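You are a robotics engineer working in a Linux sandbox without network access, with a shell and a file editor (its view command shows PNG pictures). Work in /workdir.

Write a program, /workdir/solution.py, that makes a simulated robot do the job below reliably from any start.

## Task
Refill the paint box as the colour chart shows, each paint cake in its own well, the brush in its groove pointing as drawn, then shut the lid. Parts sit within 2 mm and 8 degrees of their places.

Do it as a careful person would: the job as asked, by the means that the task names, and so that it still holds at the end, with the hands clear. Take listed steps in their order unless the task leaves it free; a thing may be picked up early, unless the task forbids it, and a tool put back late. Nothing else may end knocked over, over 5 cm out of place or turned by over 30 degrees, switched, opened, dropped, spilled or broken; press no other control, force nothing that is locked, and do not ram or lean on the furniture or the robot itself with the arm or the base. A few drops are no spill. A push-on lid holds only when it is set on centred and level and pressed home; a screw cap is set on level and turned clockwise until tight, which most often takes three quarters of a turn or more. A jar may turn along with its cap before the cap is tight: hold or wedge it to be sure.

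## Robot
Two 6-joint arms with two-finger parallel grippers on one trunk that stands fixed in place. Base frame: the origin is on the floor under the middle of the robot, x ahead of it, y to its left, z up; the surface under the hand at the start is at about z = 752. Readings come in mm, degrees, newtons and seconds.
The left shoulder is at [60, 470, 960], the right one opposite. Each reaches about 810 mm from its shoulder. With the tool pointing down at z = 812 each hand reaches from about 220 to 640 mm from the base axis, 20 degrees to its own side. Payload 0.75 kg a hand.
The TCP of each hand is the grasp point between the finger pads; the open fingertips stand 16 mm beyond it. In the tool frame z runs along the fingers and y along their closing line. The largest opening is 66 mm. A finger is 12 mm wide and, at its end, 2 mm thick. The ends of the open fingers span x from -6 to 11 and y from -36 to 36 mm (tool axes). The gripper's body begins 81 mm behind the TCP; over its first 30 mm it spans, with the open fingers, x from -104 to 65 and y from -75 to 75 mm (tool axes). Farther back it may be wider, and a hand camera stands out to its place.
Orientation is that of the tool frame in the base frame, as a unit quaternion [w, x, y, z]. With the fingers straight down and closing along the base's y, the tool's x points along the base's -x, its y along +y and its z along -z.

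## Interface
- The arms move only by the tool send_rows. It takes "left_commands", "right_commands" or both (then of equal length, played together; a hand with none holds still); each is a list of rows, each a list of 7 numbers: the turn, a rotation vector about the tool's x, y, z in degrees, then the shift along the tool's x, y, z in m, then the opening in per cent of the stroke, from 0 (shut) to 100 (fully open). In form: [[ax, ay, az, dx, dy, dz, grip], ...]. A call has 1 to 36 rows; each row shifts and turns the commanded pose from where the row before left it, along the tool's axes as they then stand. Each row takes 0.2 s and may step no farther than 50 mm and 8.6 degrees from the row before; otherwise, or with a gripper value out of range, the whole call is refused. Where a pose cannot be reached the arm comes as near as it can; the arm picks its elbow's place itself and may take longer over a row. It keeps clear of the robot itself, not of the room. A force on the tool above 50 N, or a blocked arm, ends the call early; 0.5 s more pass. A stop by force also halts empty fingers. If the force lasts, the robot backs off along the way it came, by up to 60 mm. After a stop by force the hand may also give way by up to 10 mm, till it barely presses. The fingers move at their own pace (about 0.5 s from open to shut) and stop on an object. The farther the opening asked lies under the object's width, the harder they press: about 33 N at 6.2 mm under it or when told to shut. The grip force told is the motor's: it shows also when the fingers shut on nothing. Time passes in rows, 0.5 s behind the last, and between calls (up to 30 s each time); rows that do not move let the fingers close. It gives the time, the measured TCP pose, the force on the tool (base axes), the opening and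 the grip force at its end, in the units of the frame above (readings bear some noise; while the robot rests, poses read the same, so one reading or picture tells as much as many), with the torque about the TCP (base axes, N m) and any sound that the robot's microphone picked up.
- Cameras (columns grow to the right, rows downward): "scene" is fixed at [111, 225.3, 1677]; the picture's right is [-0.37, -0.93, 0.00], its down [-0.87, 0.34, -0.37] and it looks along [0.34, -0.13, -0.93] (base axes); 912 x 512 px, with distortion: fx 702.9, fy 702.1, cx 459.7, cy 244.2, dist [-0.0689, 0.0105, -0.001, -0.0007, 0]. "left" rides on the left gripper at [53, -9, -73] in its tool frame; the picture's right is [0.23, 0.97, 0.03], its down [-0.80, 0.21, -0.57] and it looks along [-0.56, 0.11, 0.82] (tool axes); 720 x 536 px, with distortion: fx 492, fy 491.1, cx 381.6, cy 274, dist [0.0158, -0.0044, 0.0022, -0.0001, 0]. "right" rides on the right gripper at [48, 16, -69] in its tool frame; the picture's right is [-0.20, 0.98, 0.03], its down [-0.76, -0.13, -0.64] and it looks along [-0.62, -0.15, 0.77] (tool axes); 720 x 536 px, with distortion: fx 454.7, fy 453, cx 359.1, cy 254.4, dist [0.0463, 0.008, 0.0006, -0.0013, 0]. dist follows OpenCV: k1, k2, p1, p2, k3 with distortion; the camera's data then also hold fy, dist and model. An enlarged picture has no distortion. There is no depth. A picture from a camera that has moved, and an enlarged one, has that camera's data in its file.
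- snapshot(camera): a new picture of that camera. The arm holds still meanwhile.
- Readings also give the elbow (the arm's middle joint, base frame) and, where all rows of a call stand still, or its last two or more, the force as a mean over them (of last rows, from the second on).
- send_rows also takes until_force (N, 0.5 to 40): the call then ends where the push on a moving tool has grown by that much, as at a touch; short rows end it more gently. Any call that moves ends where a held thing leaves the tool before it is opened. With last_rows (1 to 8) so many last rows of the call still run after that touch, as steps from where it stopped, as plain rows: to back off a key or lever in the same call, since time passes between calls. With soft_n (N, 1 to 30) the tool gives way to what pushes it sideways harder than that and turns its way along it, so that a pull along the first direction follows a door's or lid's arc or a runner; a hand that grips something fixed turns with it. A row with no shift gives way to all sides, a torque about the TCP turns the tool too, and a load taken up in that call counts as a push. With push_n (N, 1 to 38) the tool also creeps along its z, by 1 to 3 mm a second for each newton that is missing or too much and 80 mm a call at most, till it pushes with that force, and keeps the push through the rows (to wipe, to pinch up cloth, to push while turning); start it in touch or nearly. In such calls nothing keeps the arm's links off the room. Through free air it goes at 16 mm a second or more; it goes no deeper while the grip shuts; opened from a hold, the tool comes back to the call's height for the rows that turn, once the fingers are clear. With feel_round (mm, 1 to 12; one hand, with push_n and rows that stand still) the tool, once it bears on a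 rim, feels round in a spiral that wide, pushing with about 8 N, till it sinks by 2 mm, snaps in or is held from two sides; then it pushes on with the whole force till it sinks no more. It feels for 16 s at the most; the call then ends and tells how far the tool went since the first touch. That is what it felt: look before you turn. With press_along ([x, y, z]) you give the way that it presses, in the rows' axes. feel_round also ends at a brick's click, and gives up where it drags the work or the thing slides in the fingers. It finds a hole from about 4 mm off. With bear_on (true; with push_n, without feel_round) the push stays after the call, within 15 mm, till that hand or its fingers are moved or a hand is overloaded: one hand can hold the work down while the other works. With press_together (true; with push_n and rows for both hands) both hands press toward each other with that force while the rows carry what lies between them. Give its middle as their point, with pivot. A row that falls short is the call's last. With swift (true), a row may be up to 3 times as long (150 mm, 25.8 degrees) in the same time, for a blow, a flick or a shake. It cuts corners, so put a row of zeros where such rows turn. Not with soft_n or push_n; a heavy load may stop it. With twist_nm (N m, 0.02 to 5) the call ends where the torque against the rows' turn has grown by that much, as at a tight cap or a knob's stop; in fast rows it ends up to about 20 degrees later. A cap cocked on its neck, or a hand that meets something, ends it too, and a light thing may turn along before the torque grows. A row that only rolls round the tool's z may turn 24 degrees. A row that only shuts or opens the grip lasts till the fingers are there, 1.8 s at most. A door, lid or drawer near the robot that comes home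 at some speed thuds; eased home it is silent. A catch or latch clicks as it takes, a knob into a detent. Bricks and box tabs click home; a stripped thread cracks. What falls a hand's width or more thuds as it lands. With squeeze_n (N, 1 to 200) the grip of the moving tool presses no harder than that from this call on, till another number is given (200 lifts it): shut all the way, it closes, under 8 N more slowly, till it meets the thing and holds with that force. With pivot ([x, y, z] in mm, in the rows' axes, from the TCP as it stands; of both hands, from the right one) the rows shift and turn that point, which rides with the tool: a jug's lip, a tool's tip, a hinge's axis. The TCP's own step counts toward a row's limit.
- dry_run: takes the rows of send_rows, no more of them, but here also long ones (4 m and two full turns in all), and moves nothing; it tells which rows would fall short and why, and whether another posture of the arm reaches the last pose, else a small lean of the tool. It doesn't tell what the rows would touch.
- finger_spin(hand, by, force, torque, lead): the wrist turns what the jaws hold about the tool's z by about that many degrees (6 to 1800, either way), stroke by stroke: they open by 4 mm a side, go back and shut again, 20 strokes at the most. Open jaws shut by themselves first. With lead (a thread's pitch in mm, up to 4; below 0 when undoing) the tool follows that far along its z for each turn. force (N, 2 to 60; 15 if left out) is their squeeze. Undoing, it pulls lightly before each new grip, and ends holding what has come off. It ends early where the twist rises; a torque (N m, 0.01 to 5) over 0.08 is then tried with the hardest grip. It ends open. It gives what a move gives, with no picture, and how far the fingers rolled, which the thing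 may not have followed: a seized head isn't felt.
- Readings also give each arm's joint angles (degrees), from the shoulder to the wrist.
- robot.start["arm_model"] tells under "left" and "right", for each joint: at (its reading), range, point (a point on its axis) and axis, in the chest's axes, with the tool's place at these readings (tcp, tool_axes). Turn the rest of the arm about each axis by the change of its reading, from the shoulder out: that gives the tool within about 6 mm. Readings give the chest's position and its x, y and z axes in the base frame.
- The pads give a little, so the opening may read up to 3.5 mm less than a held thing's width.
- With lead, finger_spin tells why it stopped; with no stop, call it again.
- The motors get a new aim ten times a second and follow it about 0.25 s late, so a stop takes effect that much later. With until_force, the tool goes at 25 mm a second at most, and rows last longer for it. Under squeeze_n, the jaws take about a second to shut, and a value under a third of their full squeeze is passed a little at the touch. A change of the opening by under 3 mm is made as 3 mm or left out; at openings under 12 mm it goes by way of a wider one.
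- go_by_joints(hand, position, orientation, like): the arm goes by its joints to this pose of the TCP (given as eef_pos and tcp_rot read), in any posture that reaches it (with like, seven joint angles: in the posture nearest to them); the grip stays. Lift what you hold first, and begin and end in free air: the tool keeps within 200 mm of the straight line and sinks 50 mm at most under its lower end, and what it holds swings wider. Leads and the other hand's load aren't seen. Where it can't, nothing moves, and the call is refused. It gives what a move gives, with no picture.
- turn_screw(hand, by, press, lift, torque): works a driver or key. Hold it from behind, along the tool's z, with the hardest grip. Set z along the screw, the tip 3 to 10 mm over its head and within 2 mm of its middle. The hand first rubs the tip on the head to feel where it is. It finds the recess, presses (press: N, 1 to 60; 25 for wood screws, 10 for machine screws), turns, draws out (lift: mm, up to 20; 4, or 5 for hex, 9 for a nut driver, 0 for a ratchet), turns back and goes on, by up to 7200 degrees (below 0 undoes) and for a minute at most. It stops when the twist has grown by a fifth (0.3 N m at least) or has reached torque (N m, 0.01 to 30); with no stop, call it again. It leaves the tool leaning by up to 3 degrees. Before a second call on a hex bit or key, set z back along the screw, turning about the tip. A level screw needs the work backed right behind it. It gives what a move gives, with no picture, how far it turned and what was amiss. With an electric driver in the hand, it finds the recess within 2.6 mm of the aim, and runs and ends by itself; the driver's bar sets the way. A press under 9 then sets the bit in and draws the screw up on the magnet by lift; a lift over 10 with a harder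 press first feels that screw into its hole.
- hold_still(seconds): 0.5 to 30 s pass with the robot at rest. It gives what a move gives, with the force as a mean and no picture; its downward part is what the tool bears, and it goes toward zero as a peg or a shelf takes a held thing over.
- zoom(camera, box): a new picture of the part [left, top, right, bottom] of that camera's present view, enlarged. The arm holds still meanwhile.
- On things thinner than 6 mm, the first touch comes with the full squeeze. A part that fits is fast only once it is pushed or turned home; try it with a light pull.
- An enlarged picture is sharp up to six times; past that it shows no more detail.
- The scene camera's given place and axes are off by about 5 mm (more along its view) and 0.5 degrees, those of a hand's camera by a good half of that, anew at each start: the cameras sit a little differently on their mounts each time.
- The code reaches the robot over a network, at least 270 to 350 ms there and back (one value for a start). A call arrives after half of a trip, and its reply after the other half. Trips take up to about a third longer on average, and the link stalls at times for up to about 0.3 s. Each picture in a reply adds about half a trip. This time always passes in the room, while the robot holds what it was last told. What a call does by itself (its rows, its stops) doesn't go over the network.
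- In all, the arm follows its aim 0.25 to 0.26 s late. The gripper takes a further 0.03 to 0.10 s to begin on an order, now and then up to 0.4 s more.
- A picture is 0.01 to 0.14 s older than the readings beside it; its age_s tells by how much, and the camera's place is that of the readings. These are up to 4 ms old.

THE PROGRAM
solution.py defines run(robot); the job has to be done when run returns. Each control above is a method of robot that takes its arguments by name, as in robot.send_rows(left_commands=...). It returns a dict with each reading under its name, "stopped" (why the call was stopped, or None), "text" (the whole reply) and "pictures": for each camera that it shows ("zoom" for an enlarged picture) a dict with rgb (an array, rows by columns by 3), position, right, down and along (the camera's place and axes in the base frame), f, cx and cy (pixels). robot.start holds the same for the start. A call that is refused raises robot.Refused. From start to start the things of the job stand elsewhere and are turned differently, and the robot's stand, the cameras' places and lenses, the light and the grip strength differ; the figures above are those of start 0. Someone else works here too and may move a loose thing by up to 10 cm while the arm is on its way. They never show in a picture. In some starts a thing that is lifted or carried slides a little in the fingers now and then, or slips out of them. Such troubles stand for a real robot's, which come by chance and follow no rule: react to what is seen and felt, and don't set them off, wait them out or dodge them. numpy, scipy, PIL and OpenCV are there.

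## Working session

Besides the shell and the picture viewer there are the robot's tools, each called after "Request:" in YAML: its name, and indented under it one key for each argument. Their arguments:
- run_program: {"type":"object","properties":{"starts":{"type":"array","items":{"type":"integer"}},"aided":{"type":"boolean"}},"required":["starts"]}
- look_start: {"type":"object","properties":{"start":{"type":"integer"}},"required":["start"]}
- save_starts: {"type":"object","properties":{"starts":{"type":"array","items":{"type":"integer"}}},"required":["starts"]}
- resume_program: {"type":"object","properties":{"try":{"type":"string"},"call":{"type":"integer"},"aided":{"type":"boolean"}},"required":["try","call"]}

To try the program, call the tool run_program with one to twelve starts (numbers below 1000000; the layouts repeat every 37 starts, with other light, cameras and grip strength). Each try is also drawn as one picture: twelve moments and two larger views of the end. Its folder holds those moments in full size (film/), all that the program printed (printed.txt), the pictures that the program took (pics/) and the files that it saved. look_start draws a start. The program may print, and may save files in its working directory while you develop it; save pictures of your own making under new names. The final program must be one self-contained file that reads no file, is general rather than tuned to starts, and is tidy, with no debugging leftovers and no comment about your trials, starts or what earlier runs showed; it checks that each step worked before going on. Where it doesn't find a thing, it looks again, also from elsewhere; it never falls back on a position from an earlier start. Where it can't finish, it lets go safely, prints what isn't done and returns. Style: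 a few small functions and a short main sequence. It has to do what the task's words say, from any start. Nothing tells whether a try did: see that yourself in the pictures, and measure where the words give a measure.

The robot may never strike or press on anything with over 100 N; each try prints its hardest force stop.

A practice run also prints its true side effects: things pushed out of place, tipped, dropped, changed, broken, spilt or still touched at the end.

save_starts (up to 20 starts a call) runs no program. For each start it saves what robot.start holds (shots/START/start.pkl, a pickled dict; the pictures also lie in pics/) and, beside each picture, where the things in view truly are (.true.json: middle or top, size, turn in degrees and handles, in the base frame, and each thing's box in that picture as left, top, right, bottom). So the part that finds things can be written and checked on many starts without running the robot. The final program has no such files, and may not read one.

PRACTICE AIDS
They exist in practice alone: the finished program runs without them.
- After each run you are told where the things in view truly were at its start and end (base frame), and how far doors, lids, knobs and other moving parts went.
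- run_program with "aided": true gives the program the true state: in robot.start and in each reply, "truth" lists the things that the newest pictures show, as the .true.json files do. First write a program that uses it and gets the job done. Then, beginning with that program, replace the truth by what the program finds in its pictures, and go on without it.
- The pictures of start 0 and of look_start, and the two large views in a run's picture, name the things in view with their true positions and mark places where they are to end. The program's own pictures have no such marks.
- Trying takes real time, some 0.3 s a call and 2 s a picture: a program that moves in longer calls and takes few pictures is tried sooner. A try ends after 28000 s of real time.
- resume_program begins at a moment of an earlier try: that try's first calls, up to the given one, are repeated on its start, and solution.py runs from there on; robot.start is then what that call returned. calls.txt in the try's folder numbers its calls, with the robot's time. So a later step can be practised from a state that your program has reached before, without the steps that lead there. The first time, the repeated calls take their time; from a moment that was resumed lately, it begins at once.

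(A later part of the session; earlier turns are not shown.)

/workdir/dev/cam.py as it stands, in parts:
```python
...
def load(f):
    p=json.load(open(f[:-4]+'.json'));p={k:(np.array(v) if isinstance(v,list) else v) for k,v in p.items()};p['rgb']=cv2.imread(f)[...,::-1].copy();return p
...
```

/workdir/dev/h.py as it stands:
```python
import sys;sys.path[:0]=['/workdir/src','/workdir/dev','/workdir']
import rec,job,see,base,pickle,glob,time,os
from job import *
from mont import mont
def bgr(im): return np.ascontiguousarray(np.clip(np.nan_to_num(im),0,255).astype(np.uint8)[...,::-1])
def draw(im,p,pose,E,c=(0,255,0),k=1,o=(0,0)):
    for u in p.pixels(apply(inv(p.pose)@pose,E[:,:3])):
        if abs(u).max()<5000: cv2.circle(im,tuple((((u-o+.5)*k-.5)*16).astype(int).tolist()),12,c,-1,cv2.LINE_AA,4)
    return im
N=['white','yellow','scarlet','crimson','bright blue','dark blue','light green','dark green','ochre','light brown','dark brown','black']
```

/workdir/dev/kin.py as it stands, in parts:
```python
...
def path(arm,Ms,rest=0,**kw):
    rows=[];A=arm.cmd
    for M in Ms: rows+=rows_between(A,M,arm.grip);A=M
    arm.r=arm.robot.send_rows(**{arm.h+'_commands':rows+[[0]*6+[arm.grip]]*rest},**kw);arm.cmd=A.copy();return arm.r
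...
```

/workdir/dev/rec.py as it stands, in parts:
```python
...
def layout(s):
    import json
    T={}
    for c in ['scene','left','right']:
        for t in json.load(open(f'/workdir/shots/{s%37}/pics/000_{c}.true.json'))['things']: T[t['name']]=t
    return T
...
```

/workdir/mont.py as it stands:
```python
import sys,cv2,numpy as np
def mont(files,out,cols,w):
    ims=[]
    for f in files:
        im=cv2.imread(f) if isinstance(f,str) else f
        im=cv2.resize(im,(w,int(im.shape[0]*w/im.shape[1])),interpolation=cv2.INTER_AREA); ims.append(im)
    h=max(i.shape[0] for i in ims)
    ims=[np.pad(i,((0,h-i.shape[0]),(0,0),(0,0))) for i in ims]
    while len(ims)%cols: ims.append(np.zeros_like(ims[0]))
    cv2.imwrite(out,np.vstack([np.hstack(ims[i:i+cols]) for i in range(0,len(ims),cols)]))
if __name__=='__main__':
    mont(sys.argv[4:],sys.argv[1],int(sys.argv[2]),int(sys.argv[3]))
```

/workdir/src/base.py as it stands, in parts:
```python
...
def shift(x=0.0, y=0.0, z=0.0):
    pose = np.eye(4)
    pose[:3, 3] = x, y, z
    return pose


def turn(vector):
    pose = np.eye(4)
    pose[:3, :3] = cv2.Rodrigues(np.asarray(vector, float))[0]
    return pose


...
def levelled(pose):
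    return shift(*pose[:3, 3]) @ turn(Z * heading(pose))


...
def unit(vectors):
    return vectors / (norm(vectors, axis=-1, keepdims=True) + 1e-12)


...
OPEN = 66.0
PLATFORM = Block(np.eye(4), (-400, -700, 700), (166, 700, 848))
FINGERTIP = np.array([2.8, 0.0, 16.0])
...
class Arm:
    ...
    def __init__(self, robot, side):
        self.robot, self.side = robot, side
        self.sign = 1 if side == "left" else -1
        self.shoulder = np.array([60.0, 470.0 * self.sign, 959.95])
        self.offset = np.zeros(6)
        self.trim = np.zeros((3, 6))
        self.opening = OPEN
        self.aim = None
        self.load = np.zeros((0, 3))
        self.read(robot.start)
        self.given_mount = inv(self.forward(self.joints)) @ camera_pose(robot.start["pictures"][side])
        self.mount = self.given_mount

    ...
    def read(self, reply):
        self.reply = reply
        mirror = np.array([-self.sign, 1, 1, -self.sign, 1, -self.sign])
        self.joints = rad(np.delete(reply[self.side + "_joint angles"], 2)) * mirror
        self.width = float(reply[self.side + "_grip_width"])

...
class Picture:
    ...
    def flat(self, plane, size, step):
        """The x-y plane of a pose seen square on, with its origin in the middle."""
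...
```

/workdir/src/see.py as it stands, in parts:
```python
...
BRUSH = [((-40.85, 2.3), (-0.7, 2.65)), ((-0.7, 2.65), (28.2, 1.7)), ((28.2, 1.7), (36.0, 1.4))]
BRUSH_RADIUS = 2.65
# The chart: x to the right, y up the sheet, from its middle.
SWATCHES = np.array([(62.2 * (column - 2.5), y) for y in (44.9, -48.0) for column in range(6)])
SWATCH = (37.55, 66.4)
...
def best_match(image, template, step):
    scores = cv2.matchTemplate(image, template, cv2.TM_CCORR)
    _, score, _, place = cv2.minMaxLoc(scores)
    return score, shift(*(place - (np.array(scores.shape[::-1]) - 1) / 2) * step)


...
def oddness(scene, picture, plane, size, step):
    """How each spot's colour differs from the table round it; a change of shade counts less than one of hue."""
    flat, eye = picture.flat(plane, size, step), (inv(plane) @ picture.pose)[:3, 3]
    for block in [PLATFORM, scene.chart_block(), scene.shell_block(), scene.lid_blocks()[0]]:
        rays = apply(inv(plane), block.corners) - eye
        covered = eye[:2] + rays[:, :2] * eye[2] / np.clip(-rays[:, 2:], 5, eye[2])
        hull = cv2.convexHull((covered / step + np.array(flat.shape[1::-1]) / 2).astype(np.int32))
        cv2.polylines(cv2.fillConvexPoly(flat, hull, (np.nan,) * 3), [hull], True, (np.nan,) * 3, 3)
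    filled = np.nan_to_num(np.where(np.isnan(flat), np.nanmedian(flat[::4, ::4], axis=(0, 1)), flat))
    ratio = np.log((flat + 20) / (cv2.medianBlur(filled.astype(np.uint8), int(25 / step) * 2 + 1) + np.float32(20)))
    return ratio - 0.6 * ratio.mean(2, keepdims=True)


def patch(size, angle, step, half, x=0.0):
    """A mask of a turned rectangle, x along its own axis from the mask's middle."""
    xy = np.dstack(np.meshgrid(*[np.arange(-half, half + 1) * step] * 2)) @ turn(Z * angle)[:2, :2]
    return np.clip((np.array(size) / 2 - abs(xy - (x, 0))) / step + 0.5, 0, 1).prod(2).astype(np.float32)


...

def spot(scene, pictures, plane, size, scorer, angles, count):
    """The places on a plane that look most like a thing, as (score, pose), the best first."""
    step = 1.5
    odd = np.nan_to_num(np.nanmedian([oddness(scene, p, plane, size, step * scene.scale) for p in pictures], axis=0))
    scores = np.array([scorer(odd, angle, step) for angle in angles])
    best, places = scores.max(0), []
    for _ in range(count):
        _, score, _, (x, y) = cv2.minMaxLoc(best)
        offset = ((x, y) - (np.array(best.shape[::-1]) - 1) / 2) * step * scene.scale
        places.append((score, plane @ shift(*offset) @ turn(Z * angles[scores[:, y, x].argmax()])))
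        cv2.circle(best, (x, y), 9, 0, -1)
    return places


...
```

View /workdir/v/a.png

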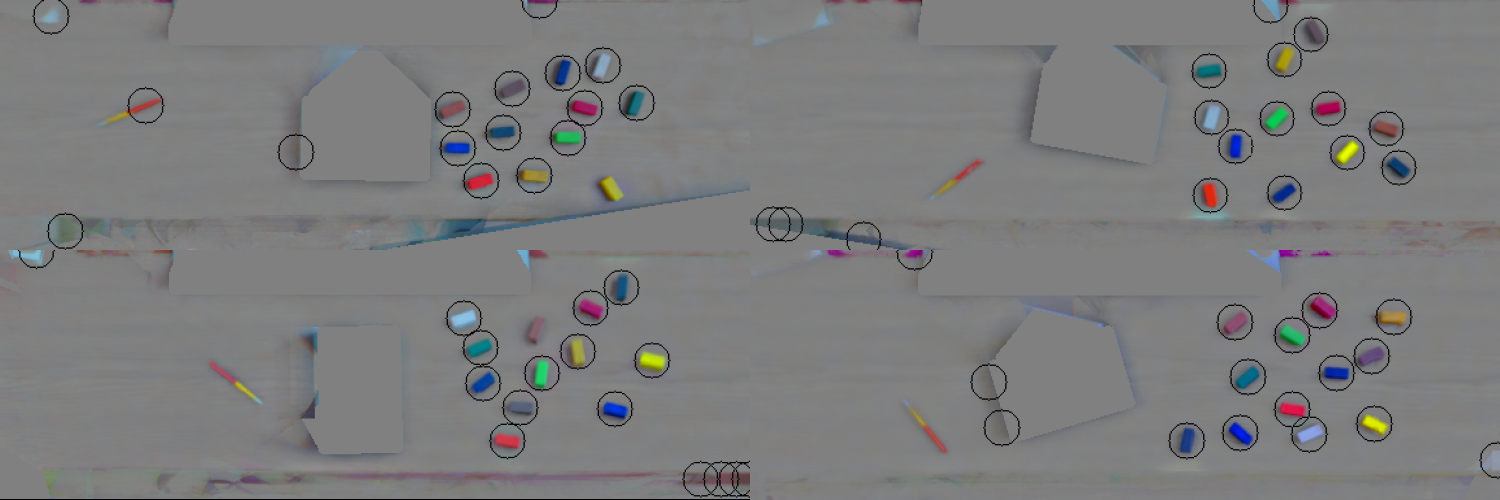

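```bash
cd /workdir && python - <<'E'
s=open('src/see.py').read()
a=s.index("def patch(");b=s.index("def spot(")
s=s[:a]+'''def patch(middle, size, angle, half):
    """A filter that takes the mean over a rectangle, given in a frame turned by an angle."""
    xy = np.dstack(np.meshgrid(*[np.arange(-half, half + 1) * STEP] * 2)) @ turn(Z * angle)[:2, :2]
    mask = np.clip((np.array(size) / 2 - abs(xy - middle)) / STEP + 0.5, 0, 1).prod(2)
    return np.float32(mask / mask.sum())


def cake_scores(odd, angle):
    """How much a cake's outline stands out where it does so least."""
    colour = unit(cv2.filter2D(odd, -1, patch((0, 0), (8, 23), angle, 9)))
    borders = [((2.5 * i, 6 * j), (11 * i, 6 * j), (4, 11)) for i in (-1, 1) for j in (-1, 1)]
    borders += [((0, 10 * j), (0, 19.5 * j), (8, 4)) for j in (-1, 1)]
    return np.min([(cv2.filter2D(odd, -1, patch(inner, size, angle, 15) - patch(outer, size, angle, 15)) * colour).sum(2)
                   for inner, outer, size in borders], axis=0)


def brush_scores(odd, angle):
    """How much a red handle and a golden ferrule stand out."""
    scores = []
    for x, length, hue in ((-21, 36, (0.8, -0.5, -0.3)), (13, 24, (0.45, 0.35, -0.8))):
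        tint = odd @ np.float32(hue)
        sides = sum(patch((x, y), (length, 3), angle, 28) for y in (-7, 7)) / 2
        scores.append(cv2.filter2D(np.minimum(tint, 0.5), -1, patch((x, 0), (length, 3), angle, 28)) - cv2.filter2D(abs(tint), -1, sides))
    return np.minimum(*scores) + 0.3 * sum(scores)


'''+s[b:]
s=s.replace("    step = 1.5\n","    step = STEP * scene.scale\n").replace("size, step * scene.scale) for","size, step) for").replace("scorer(odd, angle, step)","scorer(odd, angle)").replace("/ 2) * step * scene.scale","/ 2) * step")
s=s.replace("BRUSH_RADIUS = 2.65\n","BRUSH_RADIUS = 2.65\nSTEP = 1.5\n")
s=s.replace("flat.shape[1::-1]) / 2).astype","flat.shape[1::-1]) / 2).round().astype")
open('src/see.py','w').write(s)
E
cat > t18.py <<'E'
import sys;sys.path.insert(0,'dev')
from h import *
for s in (7,34,10,1,29,33,5,15):
    sc=pickle.load(open(f'v/scene{s}.pkl','rb'));t=rec.layout(s);C=np.array([t[n+' paint cake']['centre'] for n in N])
    pl=levelled(sc.chart)@shift(30,-180,0);pl[2,3]=sc.table+5;t0=time.time()
    S=spot(sc,sc.pictures,pl,(900,300),cake_scores,rad(range(0,180,12)),16)
    print(s,' '.join('%.2f%s'%(q,'' if norm((C-M[:3,3])[:,:2],axis=1).min()<14 else 'x') for q,M in S),'%.1f'%(time.time()-t0))
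    if s in(7,33,15):
        b=t['watercolour paint box'];W=sc.box@shift(0,-5.5,-4.3)@inv(shift(*b['centre'])@turn(Z*rad(b['yaw']-180)));A=[];B=[]
        for p in sc.pictures+sc.near:
            f=p.flat(W@shift(170,-100,840),(100,500),1).mean(2);f=f[np.isfinite(f).all(1)]
            if len(f)<40: continue
            g=np.diff(np.log(np.median(f,0)+10));x=121+abs(g).argmax();c=(inv(W)@p.pose)[:3,3]
            if abs(g).max()>.08: A.append([1,(x-c[0])/(c[2]-840)]);B.append(x)
        print('   ',[(round(float(a[1]),2),int(b)) for a,b in sorted(zip(A,B))])
E
python t18.py
```

```text
7 0.67 0.65 0.54 0.52 0.52 0.49 0.48 0.47 0.39 0.36 0.29 0.27x 0.25 0.20x 0.19 0.17x 2.1
    []
34 1.29 0.76 0.70 0.65 0.64 0.64 0.58 0.57 0.53 0.41 0.34 0.28x 0.26 0.24x 0.19x 0.19x 2.3
10 1.21 0.77 0.68 0.63 0.60 0.53 0.52 0.48 0.44 0.38 0.34 0.29x 0.27 0.18x 0.17x 0.15x 2.0
1 1.43 0.71 0.70 0.65 0.56 0.56 0.53 0.49 0.49 0.41 0.34x 0.32 0.23 0.21x 0.21x 0.20x 2.0
29 0.80 0.74 0.63 0.60 0.59 0.55 0.53 0.41 0.38 0.34x 0.31x 0.25x 0.24x 0.23x 0.22 0.20x 2.0
33 1.11 0.69 0.63 0.55 0.53 0.53 0.53 0.47 0.44 0.40 0.23x 0.21 0.18x 0.18x 0.18x 0.17x 2.1
    [(-0.47, 176), (0.5, 171)]
5 1.17 0.84 0.72 0.69 0.59 0.50 0.48 0.47 0.43 0.32 0.29x 0.24 0.22x 0.21 0.19x 0.17x 2.1
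15 0.88 0.73 0.59 0.54 0.54 0.47 0.45 0.43 0.41 0.41 0.30x 0.25x 0.24 0.22x 0.20x 0.20 2.3
    [(-0.47, 210), (-0.18, 190)]
```

```bash
cd /workdir && python - <<'E'
s=open('src/see.py').read()
s=s.replace('''    ratio = np.log((flat + 20) / (cv2.medianBlur(filled.astype(np.uint8), int(25 / step) * 2 + 1) + np.float32(20)))
    return ratio - 0.6 * ratio.mean(2, keepdims=True)
''','''    table = np.float32(cv2.medianBlur(filled.astype(np.uint8), int(25 / step) * 2 + 1))
    ratio = np.log((flat + 20) / (table + 20))
    matt = np.maximum((table / picture.arm.white).mean(2, keepdims=True), 0.45) ** -6
    return np.nan_to_num(ratio - 0.5 * ratio.mean(2, keepdims=True)), np.float32(matt * np.isfinite(flat[..., :1]))
''')
s=s.replace('''    odd = np.nan_to_num(np.nanmedian([oddness(scene, p, plane, size, step) for p in pictures], axis=0))
    scores = np.array([scorer(odd, angle) for angle in angles])
    best, places = scores.max(0), []
''','''    odds, weights = map(np.array, zip(*[oddness(scene, picture, plane, size, step) for picture in pictures]))
    odd = (odds * weights).sum(0) / (weights.sum(0) + 1e-6)
    scores = np.array([scorer(odd, angle) for angle in angles])
    unrest = np.where(weights.sum(0)[..., 0] > 0, np.minimum(norm(odd, axis=2), 0.12), 0.12)
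    best, places = scores.max(0) * (cv2.blur(1 - unrest / 0.12, (29, 29), borderType=cv2.BORDER_CONSTANT) / 0.55), []
''')
open('src/see.py','w').write(s)
s=open('src/base.py').read()
s=s.replace("(166, 700, 848)","(176, 700, 842)").replace("        self.load =","        self.white = np.full(3, 170.0)\n        self.load =")
open('src/base.py','w').write(s)
E
cat > t18.py <<'E'
import sys;sys.path.insert(0,'dev')
from h import *
OUT=pickle.load(open('v/col.pkl','rb'))
for s in (7,34,10,1,29,33,5,15):
    sc=pickle.load(open(f'v/scene{s}.pkl','rb'));t=rec.layout(s);C=np.array([t[n+' paint cake']['centre'] for n in N])
    for a in sc.arms: a.white=np.median([w for h,_,w in OUT[s][1] if h==a.side],0)
    pl=levelled(sc.chart)@shift(30,-180,0);pl[2,3]=sc.table+5;t0=time.time()
    S=spot(sc,sc.pictures,pl,(900,300),cake_scores,rad(range(0,180,15)),16)
    print(s,' '.join('%.2f%s'%(q,'' if norm((C-M[:3,3])[:,:2],axis=1).min()<14 else 'x(%d,%d)'%tuple((inv(pl)@M)[:2,3])) for q,M in S[6:]),'%.1f'%(time.time()-t0))
E
python t18.py
```

```text
7 0.38 0.34 0.28 0.24 0.23 0.22x(-270,24) 0.20x(-285,18) 0.20x(-301,12) 0.17x(-391,128) 0.16x(93,-117) 1.7
34 0.40 0.34 0.33 0.28 0.24 0.20x(-180,-48) 0.20 0.18x(-192,-57) 0.17x(-212,-72) 0.17x(-365,124) 1.7
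10 0.38 0.37 0.34 0.32 0.19x(-197,-20) 0.18x(381,0) 0.16 0.16x(350,-114) 0.15x(-187,9) 0.15 1.6
1 0.33 0.31 0.26 0.24 0.22 0.21 0.20x(-299,-9) 0.20x(-330,-36) 0.18x(394,84) 0.16x(-310,-19) 1.5
29 0.30 0.29 0.26 0.23 0.23x(-154,-19) 0.19x(-254,-122) 0.15 0.15x(-184,4) 0.14x(234,15) 0.13x(183,49) 1.5
33 0.34 0.32 0.28 0.28x(-429,119) 0.27 0.23x(-295,-25) 0.18x(-269,-63) 0.18x(254,-66) 0.15x(-277,-50) 0.12x(112,-64) 1.5
5 0.31 0.28 0.27 0.26 0.22 0.17x(188,42) 0.17x(-225,-78) 0.16 0.15x(-380,147) 0.15x(308,63) 1.5
15 0.33 0.30 0.30 0.25 0.24x(-218,-81) 0.21x(343,64) 0.21 0.21x(331,-18) 0.19x(-204,-81) 0.19 1.7
```

```bash
cd /workdir && ls && wc -l src/*.py dev/*.py && cat src/base.py
```

```text
ba0.pkl
dev
mont.py
obs.pkl
pics
runs
shots
solution.py
src
start0
t1.py
t10.py
t11.py
t11b.py
t12.py
t13.py
t14.py
t15.py
t16.py
t17.py
t18.py
t2.py
t3.py
t4.py
t5.py
t6.py
t7.py
t8.py
t9.py
tab.py
v
  357 src/base.py
   90 src/job.py
   78 src/plan.py
  231 src/see.py
   39 dev/boxfit.py
   22 dev/cam.py
   10 dev/h.py
   56 dev/kin.py
    9 dev/plot.py
   55 dev/rec.py
   57 dev/vis.py
   34 dev/vis2.py
 1038 total
import copy
import itertools

import cv2
import numpy as np
from numpy import radians as rad
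from numpy.linalg import inv, norm
from scipy.ndimage import gaussian_filter1d
from scipy.optimize import linear_sum_assignment
from scipy.spatial.transform import Rotation

# ---------------------------------------------------------------- geometry

X, Y, Z = np.eye(3)


def shift(x=0.0, y=0.0, z=0.0):
    pose = np.eye(4)
    pose[:3, 3] = x, y, z
    return pose


def turn(vector):
    pose = np.eye(4)
    pose[:3, :3] = cv2.Rodrigues(np.asarray(vector, float))[0]
    return pose


def motion(vector):
    """The pose for a rotation vector followed by three shifts."""
    return shift(*vector[3:6]) @ turn(vector[:3])


def rotation_of(pose):
    return Rotation.from_matrix(pose[:3, :3]).as_rotvec()


def heading(pose):
    return np.arctan2(pose[1, 0], pose[0, 0])


def levelled(pose):
    return shift(*pose[:3, 3]) @ turn(Z * heading(pose))


def apply(pose, points):
    return np.asarray(points) @ pose[:3, :3].T + pose[:3, 3]


def unit(vectors):
    return vectors / (norm(vectors, axis=-1, keepdims=True) + 1e-12)


def wrap(angle, period=2 * np.pi):
    return (angle + period / 2) % period - period / 2


def grid(*axes):
    return np.array(list(itertools.product(*axes)), float)


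def rectangle(x, y, width, height, z=0.0):
    """Four sides, anticlockwise."""
    corners = [(x + i * width / 2, y + j * height / 2, z) for i, j in ((-1, -1), (1, -1), (1, 1), (-1, 1))]
    return list(zip(corners, corners[1:] + corners[:1]))


def edges_of(segments, spacing, trim):
    """Rows of a point and a direction, spread along line segments."""
    rows = []
    for a, b in np.array(segments, float):
        length, way = norm(b - a), unit(b - a)
        count = max(2, int((length - 2 * trim) / spacing) + 1)
        rows += [np.r_[a + way * t, way] for t in np.linspace(trim, length - trim, count)]
    return np.array(rows)


class Block:
    """A cuboid between two corners given in the frame of a pose."""

    def __init__(self, pose, low, high):
        self.corners = apply(pose, grid(*zip(low, high)))
        self.to_middle, self.half = shift(*-np.add(low, high) / 2) @ inv(pose), np.subtract(high, low) / 2

    def distances(self, points):
        beyond = abs(apply(self.to_middle, points)) - self.half
        return norm(np.maximum(beyond, 0), axis=-1) + np.minimum(beyond.max(-1), 0)


def clearance(blocks, points):
    return min([block.distances(points).min() for block in blocks], default=np.inf)


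def robust_fit(misses, x, spread, widths):
    """Gauss-Newton steps that discount misses beyond each width in turn; x is expected within its spread of 0."""
    for width in widths:
        miss = misses(x)
        slopes = np.stack([(misses(x + step) - miss) / 1e-4 for step in np.eye(len(x)) * 1e-4], 1)
        weighted = slopes.T / (4 * (width**2 + miss**2))
        x = x - np.linalg.solve(weighted @ slopes + np.diag(1 / spread**2), weighted @ miss + x / spread**2)
    return x


# ---------------------------------------------------------------- the robot

UPPER_ARM, FOREARM, HAND, ELBOW_BEND = 305.85, 300.0, 199.75, rad(11.227)
SAG, FRICTION = rad([0, 0.70, 0.55, 0, 0.08, 0]), rad([0.33, 0.47, 0.50, 0.04, 0.05, 0.30])
OPEN = 66.0
PLATFORM = Block(np.eye(4), (-400, -700, 700), (176, 700, 842))
FINGERTIP = np.array([2.8, 0.0, 16.0])
# Cross sections of a finger: z, then the limits in x and in y (y from the finger's inner tip).
FINGER = [(16, (-2.1, 7.74), (-0.08, 1.96)), (-20, (-15.0, 15.0), (3.5, 17.7)), (-50, (-25.5, 25), (6, 29))]


class Trouble(Exception):
    """A step did not work out."""


def finger_sections(opening, side):
    return [(grid(xs, ys, [z]) + Y * opening / 2) * [1, side, 1] for z, xs, ys in FINGER]


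class Arm:
    """One arm. Its poses are true ones: the readings corrected by the calibrated joint offsets."""

    def __init__(self, robot, side):
        self.robot, self.side = robot, side
        self.sign = 1 if side == "left" else -1
        self.shoulder = np.array([60.0, 470.0 * self.sign, 959.95])
        self.offset = np.zeros(6)
        self.trim = np.zeros((3, 6))
        self.opening = OPEN
        self.aim = None
        self.white = np.full(3, 170.0)
        self.load = np.zeros((0, 3))
        self.read(robot.start)
        self.given_mount = inv(self.forward(self.joints)) @ camera_pose(robot.start["pictures"][side])
        self.mount = self.given_mount

    def forward(self, q):
        swing = turn(Z * q[0])
        elbow = self.shoulder + (swing @ turn(Y * (q[1] + ELBOW_BEND)))[:3, 2] * UPPER_ARM
        wrist = shift(*elbow) @ swing @ turn(Y * (q[1] + q[2])) @ shift(z=FOREARM)
        return wrist @ turn(Z * q[3]) @ turn(Y * q[4]) @ turn(Z * q[5]) @ shift(z=HAND)

    def reach(self, pose):
        return apply(pose, -Z * HAND) - self.shoulder

    def solve(self, pose):
        w = self.reach(pose)
        bend = np.arccos(np.clip((w @ w - UPPER_ARM**2 - FOREARM**2) / (2 * UPPER_ARM * FOREARM), -1, 1))
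        lift = np.arctan2(norm(w[:2]), w[2]) - np.arctan2(FOREARM * np.sin(bend), UPPER_ARM + FOREARM * np.cos(bend))
        swing = np.arctan2(w[1], w[0])
        r = (turn(Z * swing) @ turn(Y * (lift + bend))).T @ pose
        return np.array([swing, lift - ELBOW_BEND, bend + ELBOW_BEND, np.arctan2(r[1, 2], r[0, 2]),
                         np.arccos(np.clip(r[2, 2], -1, 1)), np.arctan2(r[2, 1], -r[2, 0])])

    def read(self, reply):
        self.reply = reply
        mirror = np.array([-self.sign, 1, 1, -self.sign, 1, -self.sign])
        self.joints = rad(np.delete(reply[self.side + "_joint angles"], 2)) * mirror
        self.width = float(reply[self.side + "_grip_width"])

    @property
    def pose(self):
        return self.forward(self.joints + self.offset)

    def lead(self, q, way):
        """How far the aim must lead joints that move this way (-1, 0 or 1 each), against sag and friction."""
        elbow_load = np.sin(q[1] + q[2])
        load = np.array([1, np.sin(q[1] + ELBOW_BEND) + elbow_load, elbow_load, 1, 1, 1])
        return (FRICTION * way - SAG) * load + self.trim[way + 1, range(6)]

    def anchor(self):
        """Give the arm an absolute aim, from which rows can be counted."""
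        aim = self.forward(self.joints + self.lead(self.joints, np.zeros(6, int)))
        quaternion = np.roll(Rotation.from_matrix(aim[:3, :3]).as_quat(), 1)
        self.read(self.robot.go_by_joints(hand=self.side, position=aim[:3, 3].tolist(), orientation=quaternion.tolist(),
                                          like=[float(a) for a in self.reply[self.side + "_joint angles"]]))
        self.aim = aim

    def send(self, aims, **options):
        rows = []
        for aim in aims:
            step, self.aim = inv(self.aim) @ aim, aim
            rows.append(np.r_[np.degrees(rotation_of(step)), step[:3, 3] / 1000, self.opening / OPEN * 100].tolist())
        for first in range(0, len(rows), 36):
            self.read(self.robot.send_rows(**{self.side + "_commands": rows[first:first + 36]}, **options))
            if self.reply["stopped"]:
                self.aim = None
                raise Trouble(f"the {self.side} arm was stopped: {self.reply['stopped']}")

    def between(self, a, b, part):
        """Joints on the straight way between two poses; the wrist rolls evenly and within its range."""
        roll = self.solve(a)[5] * (1 - part) + self.solve(b)[5] * part
        pose = a * (1 - part) + b * part
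        pose[:3, 2] = unit(pose[:3, 2])
        return np.r_[self.solve(pose)[:5], roll]

    def leg(self, a, b, speed):
        """Joints for each row from pose a to pose b, slowing down at the end."""
        parts = np.linspace(0, 1, 9)
        poses = [self.forward(self.between(a, b, part)) for part in parts]
        steps = [inv(p) @ q for p, q in zip(poses, poses[1:])]
        rows = np.cumsum([0] + [max(norm(s[:3, 3]) / 38, norm(rotation_of(s)) / rad(6.3)) / speed for s in steps])
        to_go = np.r_[0, 0.04, 0.15, 0.4, np.arange(1, rows[-1])]
        return [self.between(a, b, np.interp(rows[-1] - d, rows, parts)) for d in to_go[::-1] if d <= rows[-1]]

    def drive(self, path, learn=True):
        """Follow true joint angles, aiming ahead of them by the sag and the friction."""
        if self.aim is None:
            self.anchor()
        path = np.array(path) - self.offset
        last, way, aims = self.joints, np.zeros(6, int), []
        for q in path:
            moved = abs(q - last) > rad(0.04)
            way, last = np.where(moved, np.sign(q - last), way).astype(int), np.where(moved, q, last)
            aims.append(self.forward(q + self.lead(q, way)))
        self.send(aims)
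        if learn:
            self.trim[way + 1, range(6)] += 0.12 * abs(way) * np.clip(path[-1] - self.joints, -rad(0.3), rad(0.3))

    def move(self, *poses, speed=1.0, learn=True):
        stops = [self.pose, *poses]
        self.drive([q for a, b in zip(stops, stops[1:]) for q in self.leg(a, b, speed)], learn)

    def grip(self, opening, **options):
        if self.aim is None:
            self.anchor()
        self.opening = float(np.clip(opening, 0, OPEN))
        self.send([self.aim] * 2, **options)

    def look(self):
        return Picture(self, self.robot.snapshot(camera=self.side)["pictures"][self.side])


# ---------------------------------------------------------------- pictures

def camera_pose(data):
    axes = Rotation.from_matrix(np.c_[data["right"], data["down"], data["along"]])
    return motion(np.r_[axes.as_rotvec(), data["position"]])


def smooth(image, sigma):
    """Gaussian blur that passes over hidden (NaN) pixels and keeps them hidden."""
    seen = np.isfinite(image).astype(np.float32)
    return cv2.GaussianBlur(np.nan_to_num(image), (0, 0), sigma) / (cv2.GaussianBlur(seen, (0, 0), sigma) + 1e-6) + 0 * image


class Picture:
    """An undistorted hand camera picture. What the fingers hide reads as NaN."""

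    def __init__(self, arm, data):
        self.arm, self.width = arm, arm.width
        self.joints = arm.solve(camera_pose(data) @ inv(arm.given_mount))
        self.f = data["f"]
        self.lens = np.array([[data["f"], 0, data["cx"]], [0, data.get("fy", data["f"]), data["cy"]], [0, 0, 1.0]])
        maps = cv2.initUndistortRectifyMap(self.lens, np.array(data.get("dist", np.zeros(5)), float), None, self.lens,
                                           data["rgb"].shape[1::-1], cv2.CV_32FC1)
        self.rgb = cv2.remap(data["rgb"], *maps, cv2.INTER_CUBIC, borderMode=cv2.BORDER_REPLICATE)
        self.hide_fingers()

    @property
    def tool(self):
        return self.arm.forward(self.joints + self.arm.offset)

    @property
    def pose(self):
        return self.tool @ self.arm.mount

    def pixels(self, points):
        """Where points of the camera's frame lie in the picture."""
        return (points / np.maximum(points[..., 2:], 1e-3)) @ self.lens[:2].T

    def hide(self, points, margin=5):
        hull = cv2.convexHull(np.clip(self.pixels(points), -9999, 9999).round().astype(np.int32))
        cv2.fillConvexPoly(self.hidden, hull, 1)
        cv2.polylines(self.hidden, [hull], True, 1, margin)
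        self.cache = {}

    def hide_fingers(self):
        self.hidden = np.zeros(self.rgb.shape[:2], np.uint8)
        for side in (1, -1):
            sections = apply(inv(self.arm.mount), finger_sections(self.width, side))
            for pair in zip(sections, sections[1:]):
                self.hide(np.vstack(pair))

    def image(self, blur):
        if blur not in self.cache:
            self.cache[blur] = cv2.GaussianBlur(self.rgb.astype(np.float32), (0, 0), blur)
            self.cache[blur][self.hidden > 0] = np.nan
        return self.cache[blur]

    def at(self, pixels, blur=0.7):
        where = np.clip(pixels, -9, 9999).astype(np.float32).reshape(-1, pixels.shape[-2], 2)
        colours = cv2.remap(self.image(blur), where, None, cv2.INTER_LINEAR, borderValue=(np.nan,) * 3)
        return colours.reshape(*pixels.shape[:-1], 3)

    def colours(self, pose, points, blur=1.5):
        return self.at(self.pixels(apply(inv(self.pose) @ pose, points)), blur)

    def flat(self, plane, size, step):
        """The x-y plane of a pose seen square on, with its origin in the middle."""
        w, h = int(size[0] / step), int(size[1] / step)
        to_camera = (inv(self.pose) @ plane)[:3, [0, 1, 3]] @ [[step, 0, step * (1 - w) / 2], [0, step, step * (1 - h) / 2], [0, 0, 1]]
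        flat = cv2.warpPerspective(self.image(0.7 if step < 2 else 1.5), self.lens @ to_camera, (w, h),
                                   flags=cv2.INTER_LINEAR | cv2.WARP_INVERSE_MAP, borderValue=(np.nan,) * 3)
        flat[np.add.outer(np.arange(h) * to_camera[2, 1], np.arange(w) * to_camera[2, 0]) + to_camera[2, 2] < 20] = np.nan
        return flat

    def find_edges(self, view, edges, reach, signed):
        """Search across each model edge for the steepest step (from dark on its left to light, if signed)."""
        points = apply(view, edges[:, :3])
        start = self.pixels(points)
        across = unit(self.pixels(apply(view, edges[:, :3] + 0.1 * edges[:, 3:])) - start)[:, ::-1] * [-1, 1]
        span = np.maximum(reach * self.f / np.maximum(points[:, 2], 20), 2.5)
        offsets = np.linspace(-1, 1, 31) * span[:, None]
        profile = self.at(start[:, None] + across[:, None] * offsets[..., None], 0.7 if np.median(span) < 12 else 1.5)
        slope = np.gradient(profile, axis=1) / (span[:, None, None] / 15)
        slope = slope.mean(2) if signed else np.sqrt((slope**2).mean(2))
        seen = np.isfinite(slope).all(1)
        slope = gaussian_filter1d(np.nan_to_num(slope), np.clip(8 / np.median(span), 0.6, 3), axis=1)
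        peak = slope.argmax(1)
        found = seen & (peak > 0) & (peak < 30) & (slope.max(1) > 1.5)
        rows, peak = np.arange(len(peak)), np.clip(peak, 1, 29)
        a, b, c = slope[rows, peak - 1], slope[rows, peak], slope[rows, peak + 1]
        offset = offsets[rows, peak] + span / 15 * np.clip((a - c) / (2 * (a - 2 * b + c) - 1e-9), -1, 1)
        return start + across * offset[:, None], across, seen, found

    def slide(self, pose, edges, moves, gap=0.5):
        """Of small moves (rows of a rotation vector and shifts), the one that lays the edges on the most colour steps."""
        view = inv(self.pose) @ pose
        start = self.pixels(apply(view, edges[:, :3]))
        across = unit(self.pixels(apply(view, edges[:, :3] + 0.1 * edges[:, 3:])) - start)[:, ::-1] * [-1, 1]
        across *= max(1, gap * self.f / max(view[2, 3], 20))
        points = edges[:, :3] @ Rotation.from_rotvec(-moves[:, :3]).as_matrix() + moves[:, None, 3:]
        pixels = self.pixels(apply(view, points))
        steps = norm(self.at(pixels + across) - self.at(pixels - across), axis=2)
        return pose @ motion(moves[np.nan_to_num(steps / (steps + 15), nan=0.4).sum(1).argmax()])

    def fit(self, pose, edges, reaches, freedom=(10, 10, 10, 50, 50, 50), signed=True, tolerance=0.7):
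        """Fit a model's edges to the picture; freedom is how far it may turn (degrees) and shift.

        Returns the pose and the shares of the edges that match and that are in view but do not.
        """
        view, change = inv(self.pose) @ pose, np.zeros(6)
        spread = np.r_[rad(freedom[:3]), freedom[3:]]
        scale = self.f / max(np.median(apply(view, edges[:, :3])[:, 2]), 20)
        for reach in reaches:
            pixels, across, seen, found = self.find_edges(view @ motion(change), edges, reach, signed)

            def misses(change):
                return ((self.pixels(apply(view @ motion(change), edges[found, :3])) - pixels[found]) * across[found]).sum(1)

            change = robust_fit(misses, change, spread, np.maximum(0.35, reach * scale * np.array([0.3, 0.2, 0.15, 0.1, 0.1])))
        matched = (abs(misses(change)) < tolerance).sum() / len(edges)
        return pose @ motion(change), matched, seen.mean() - matched
```

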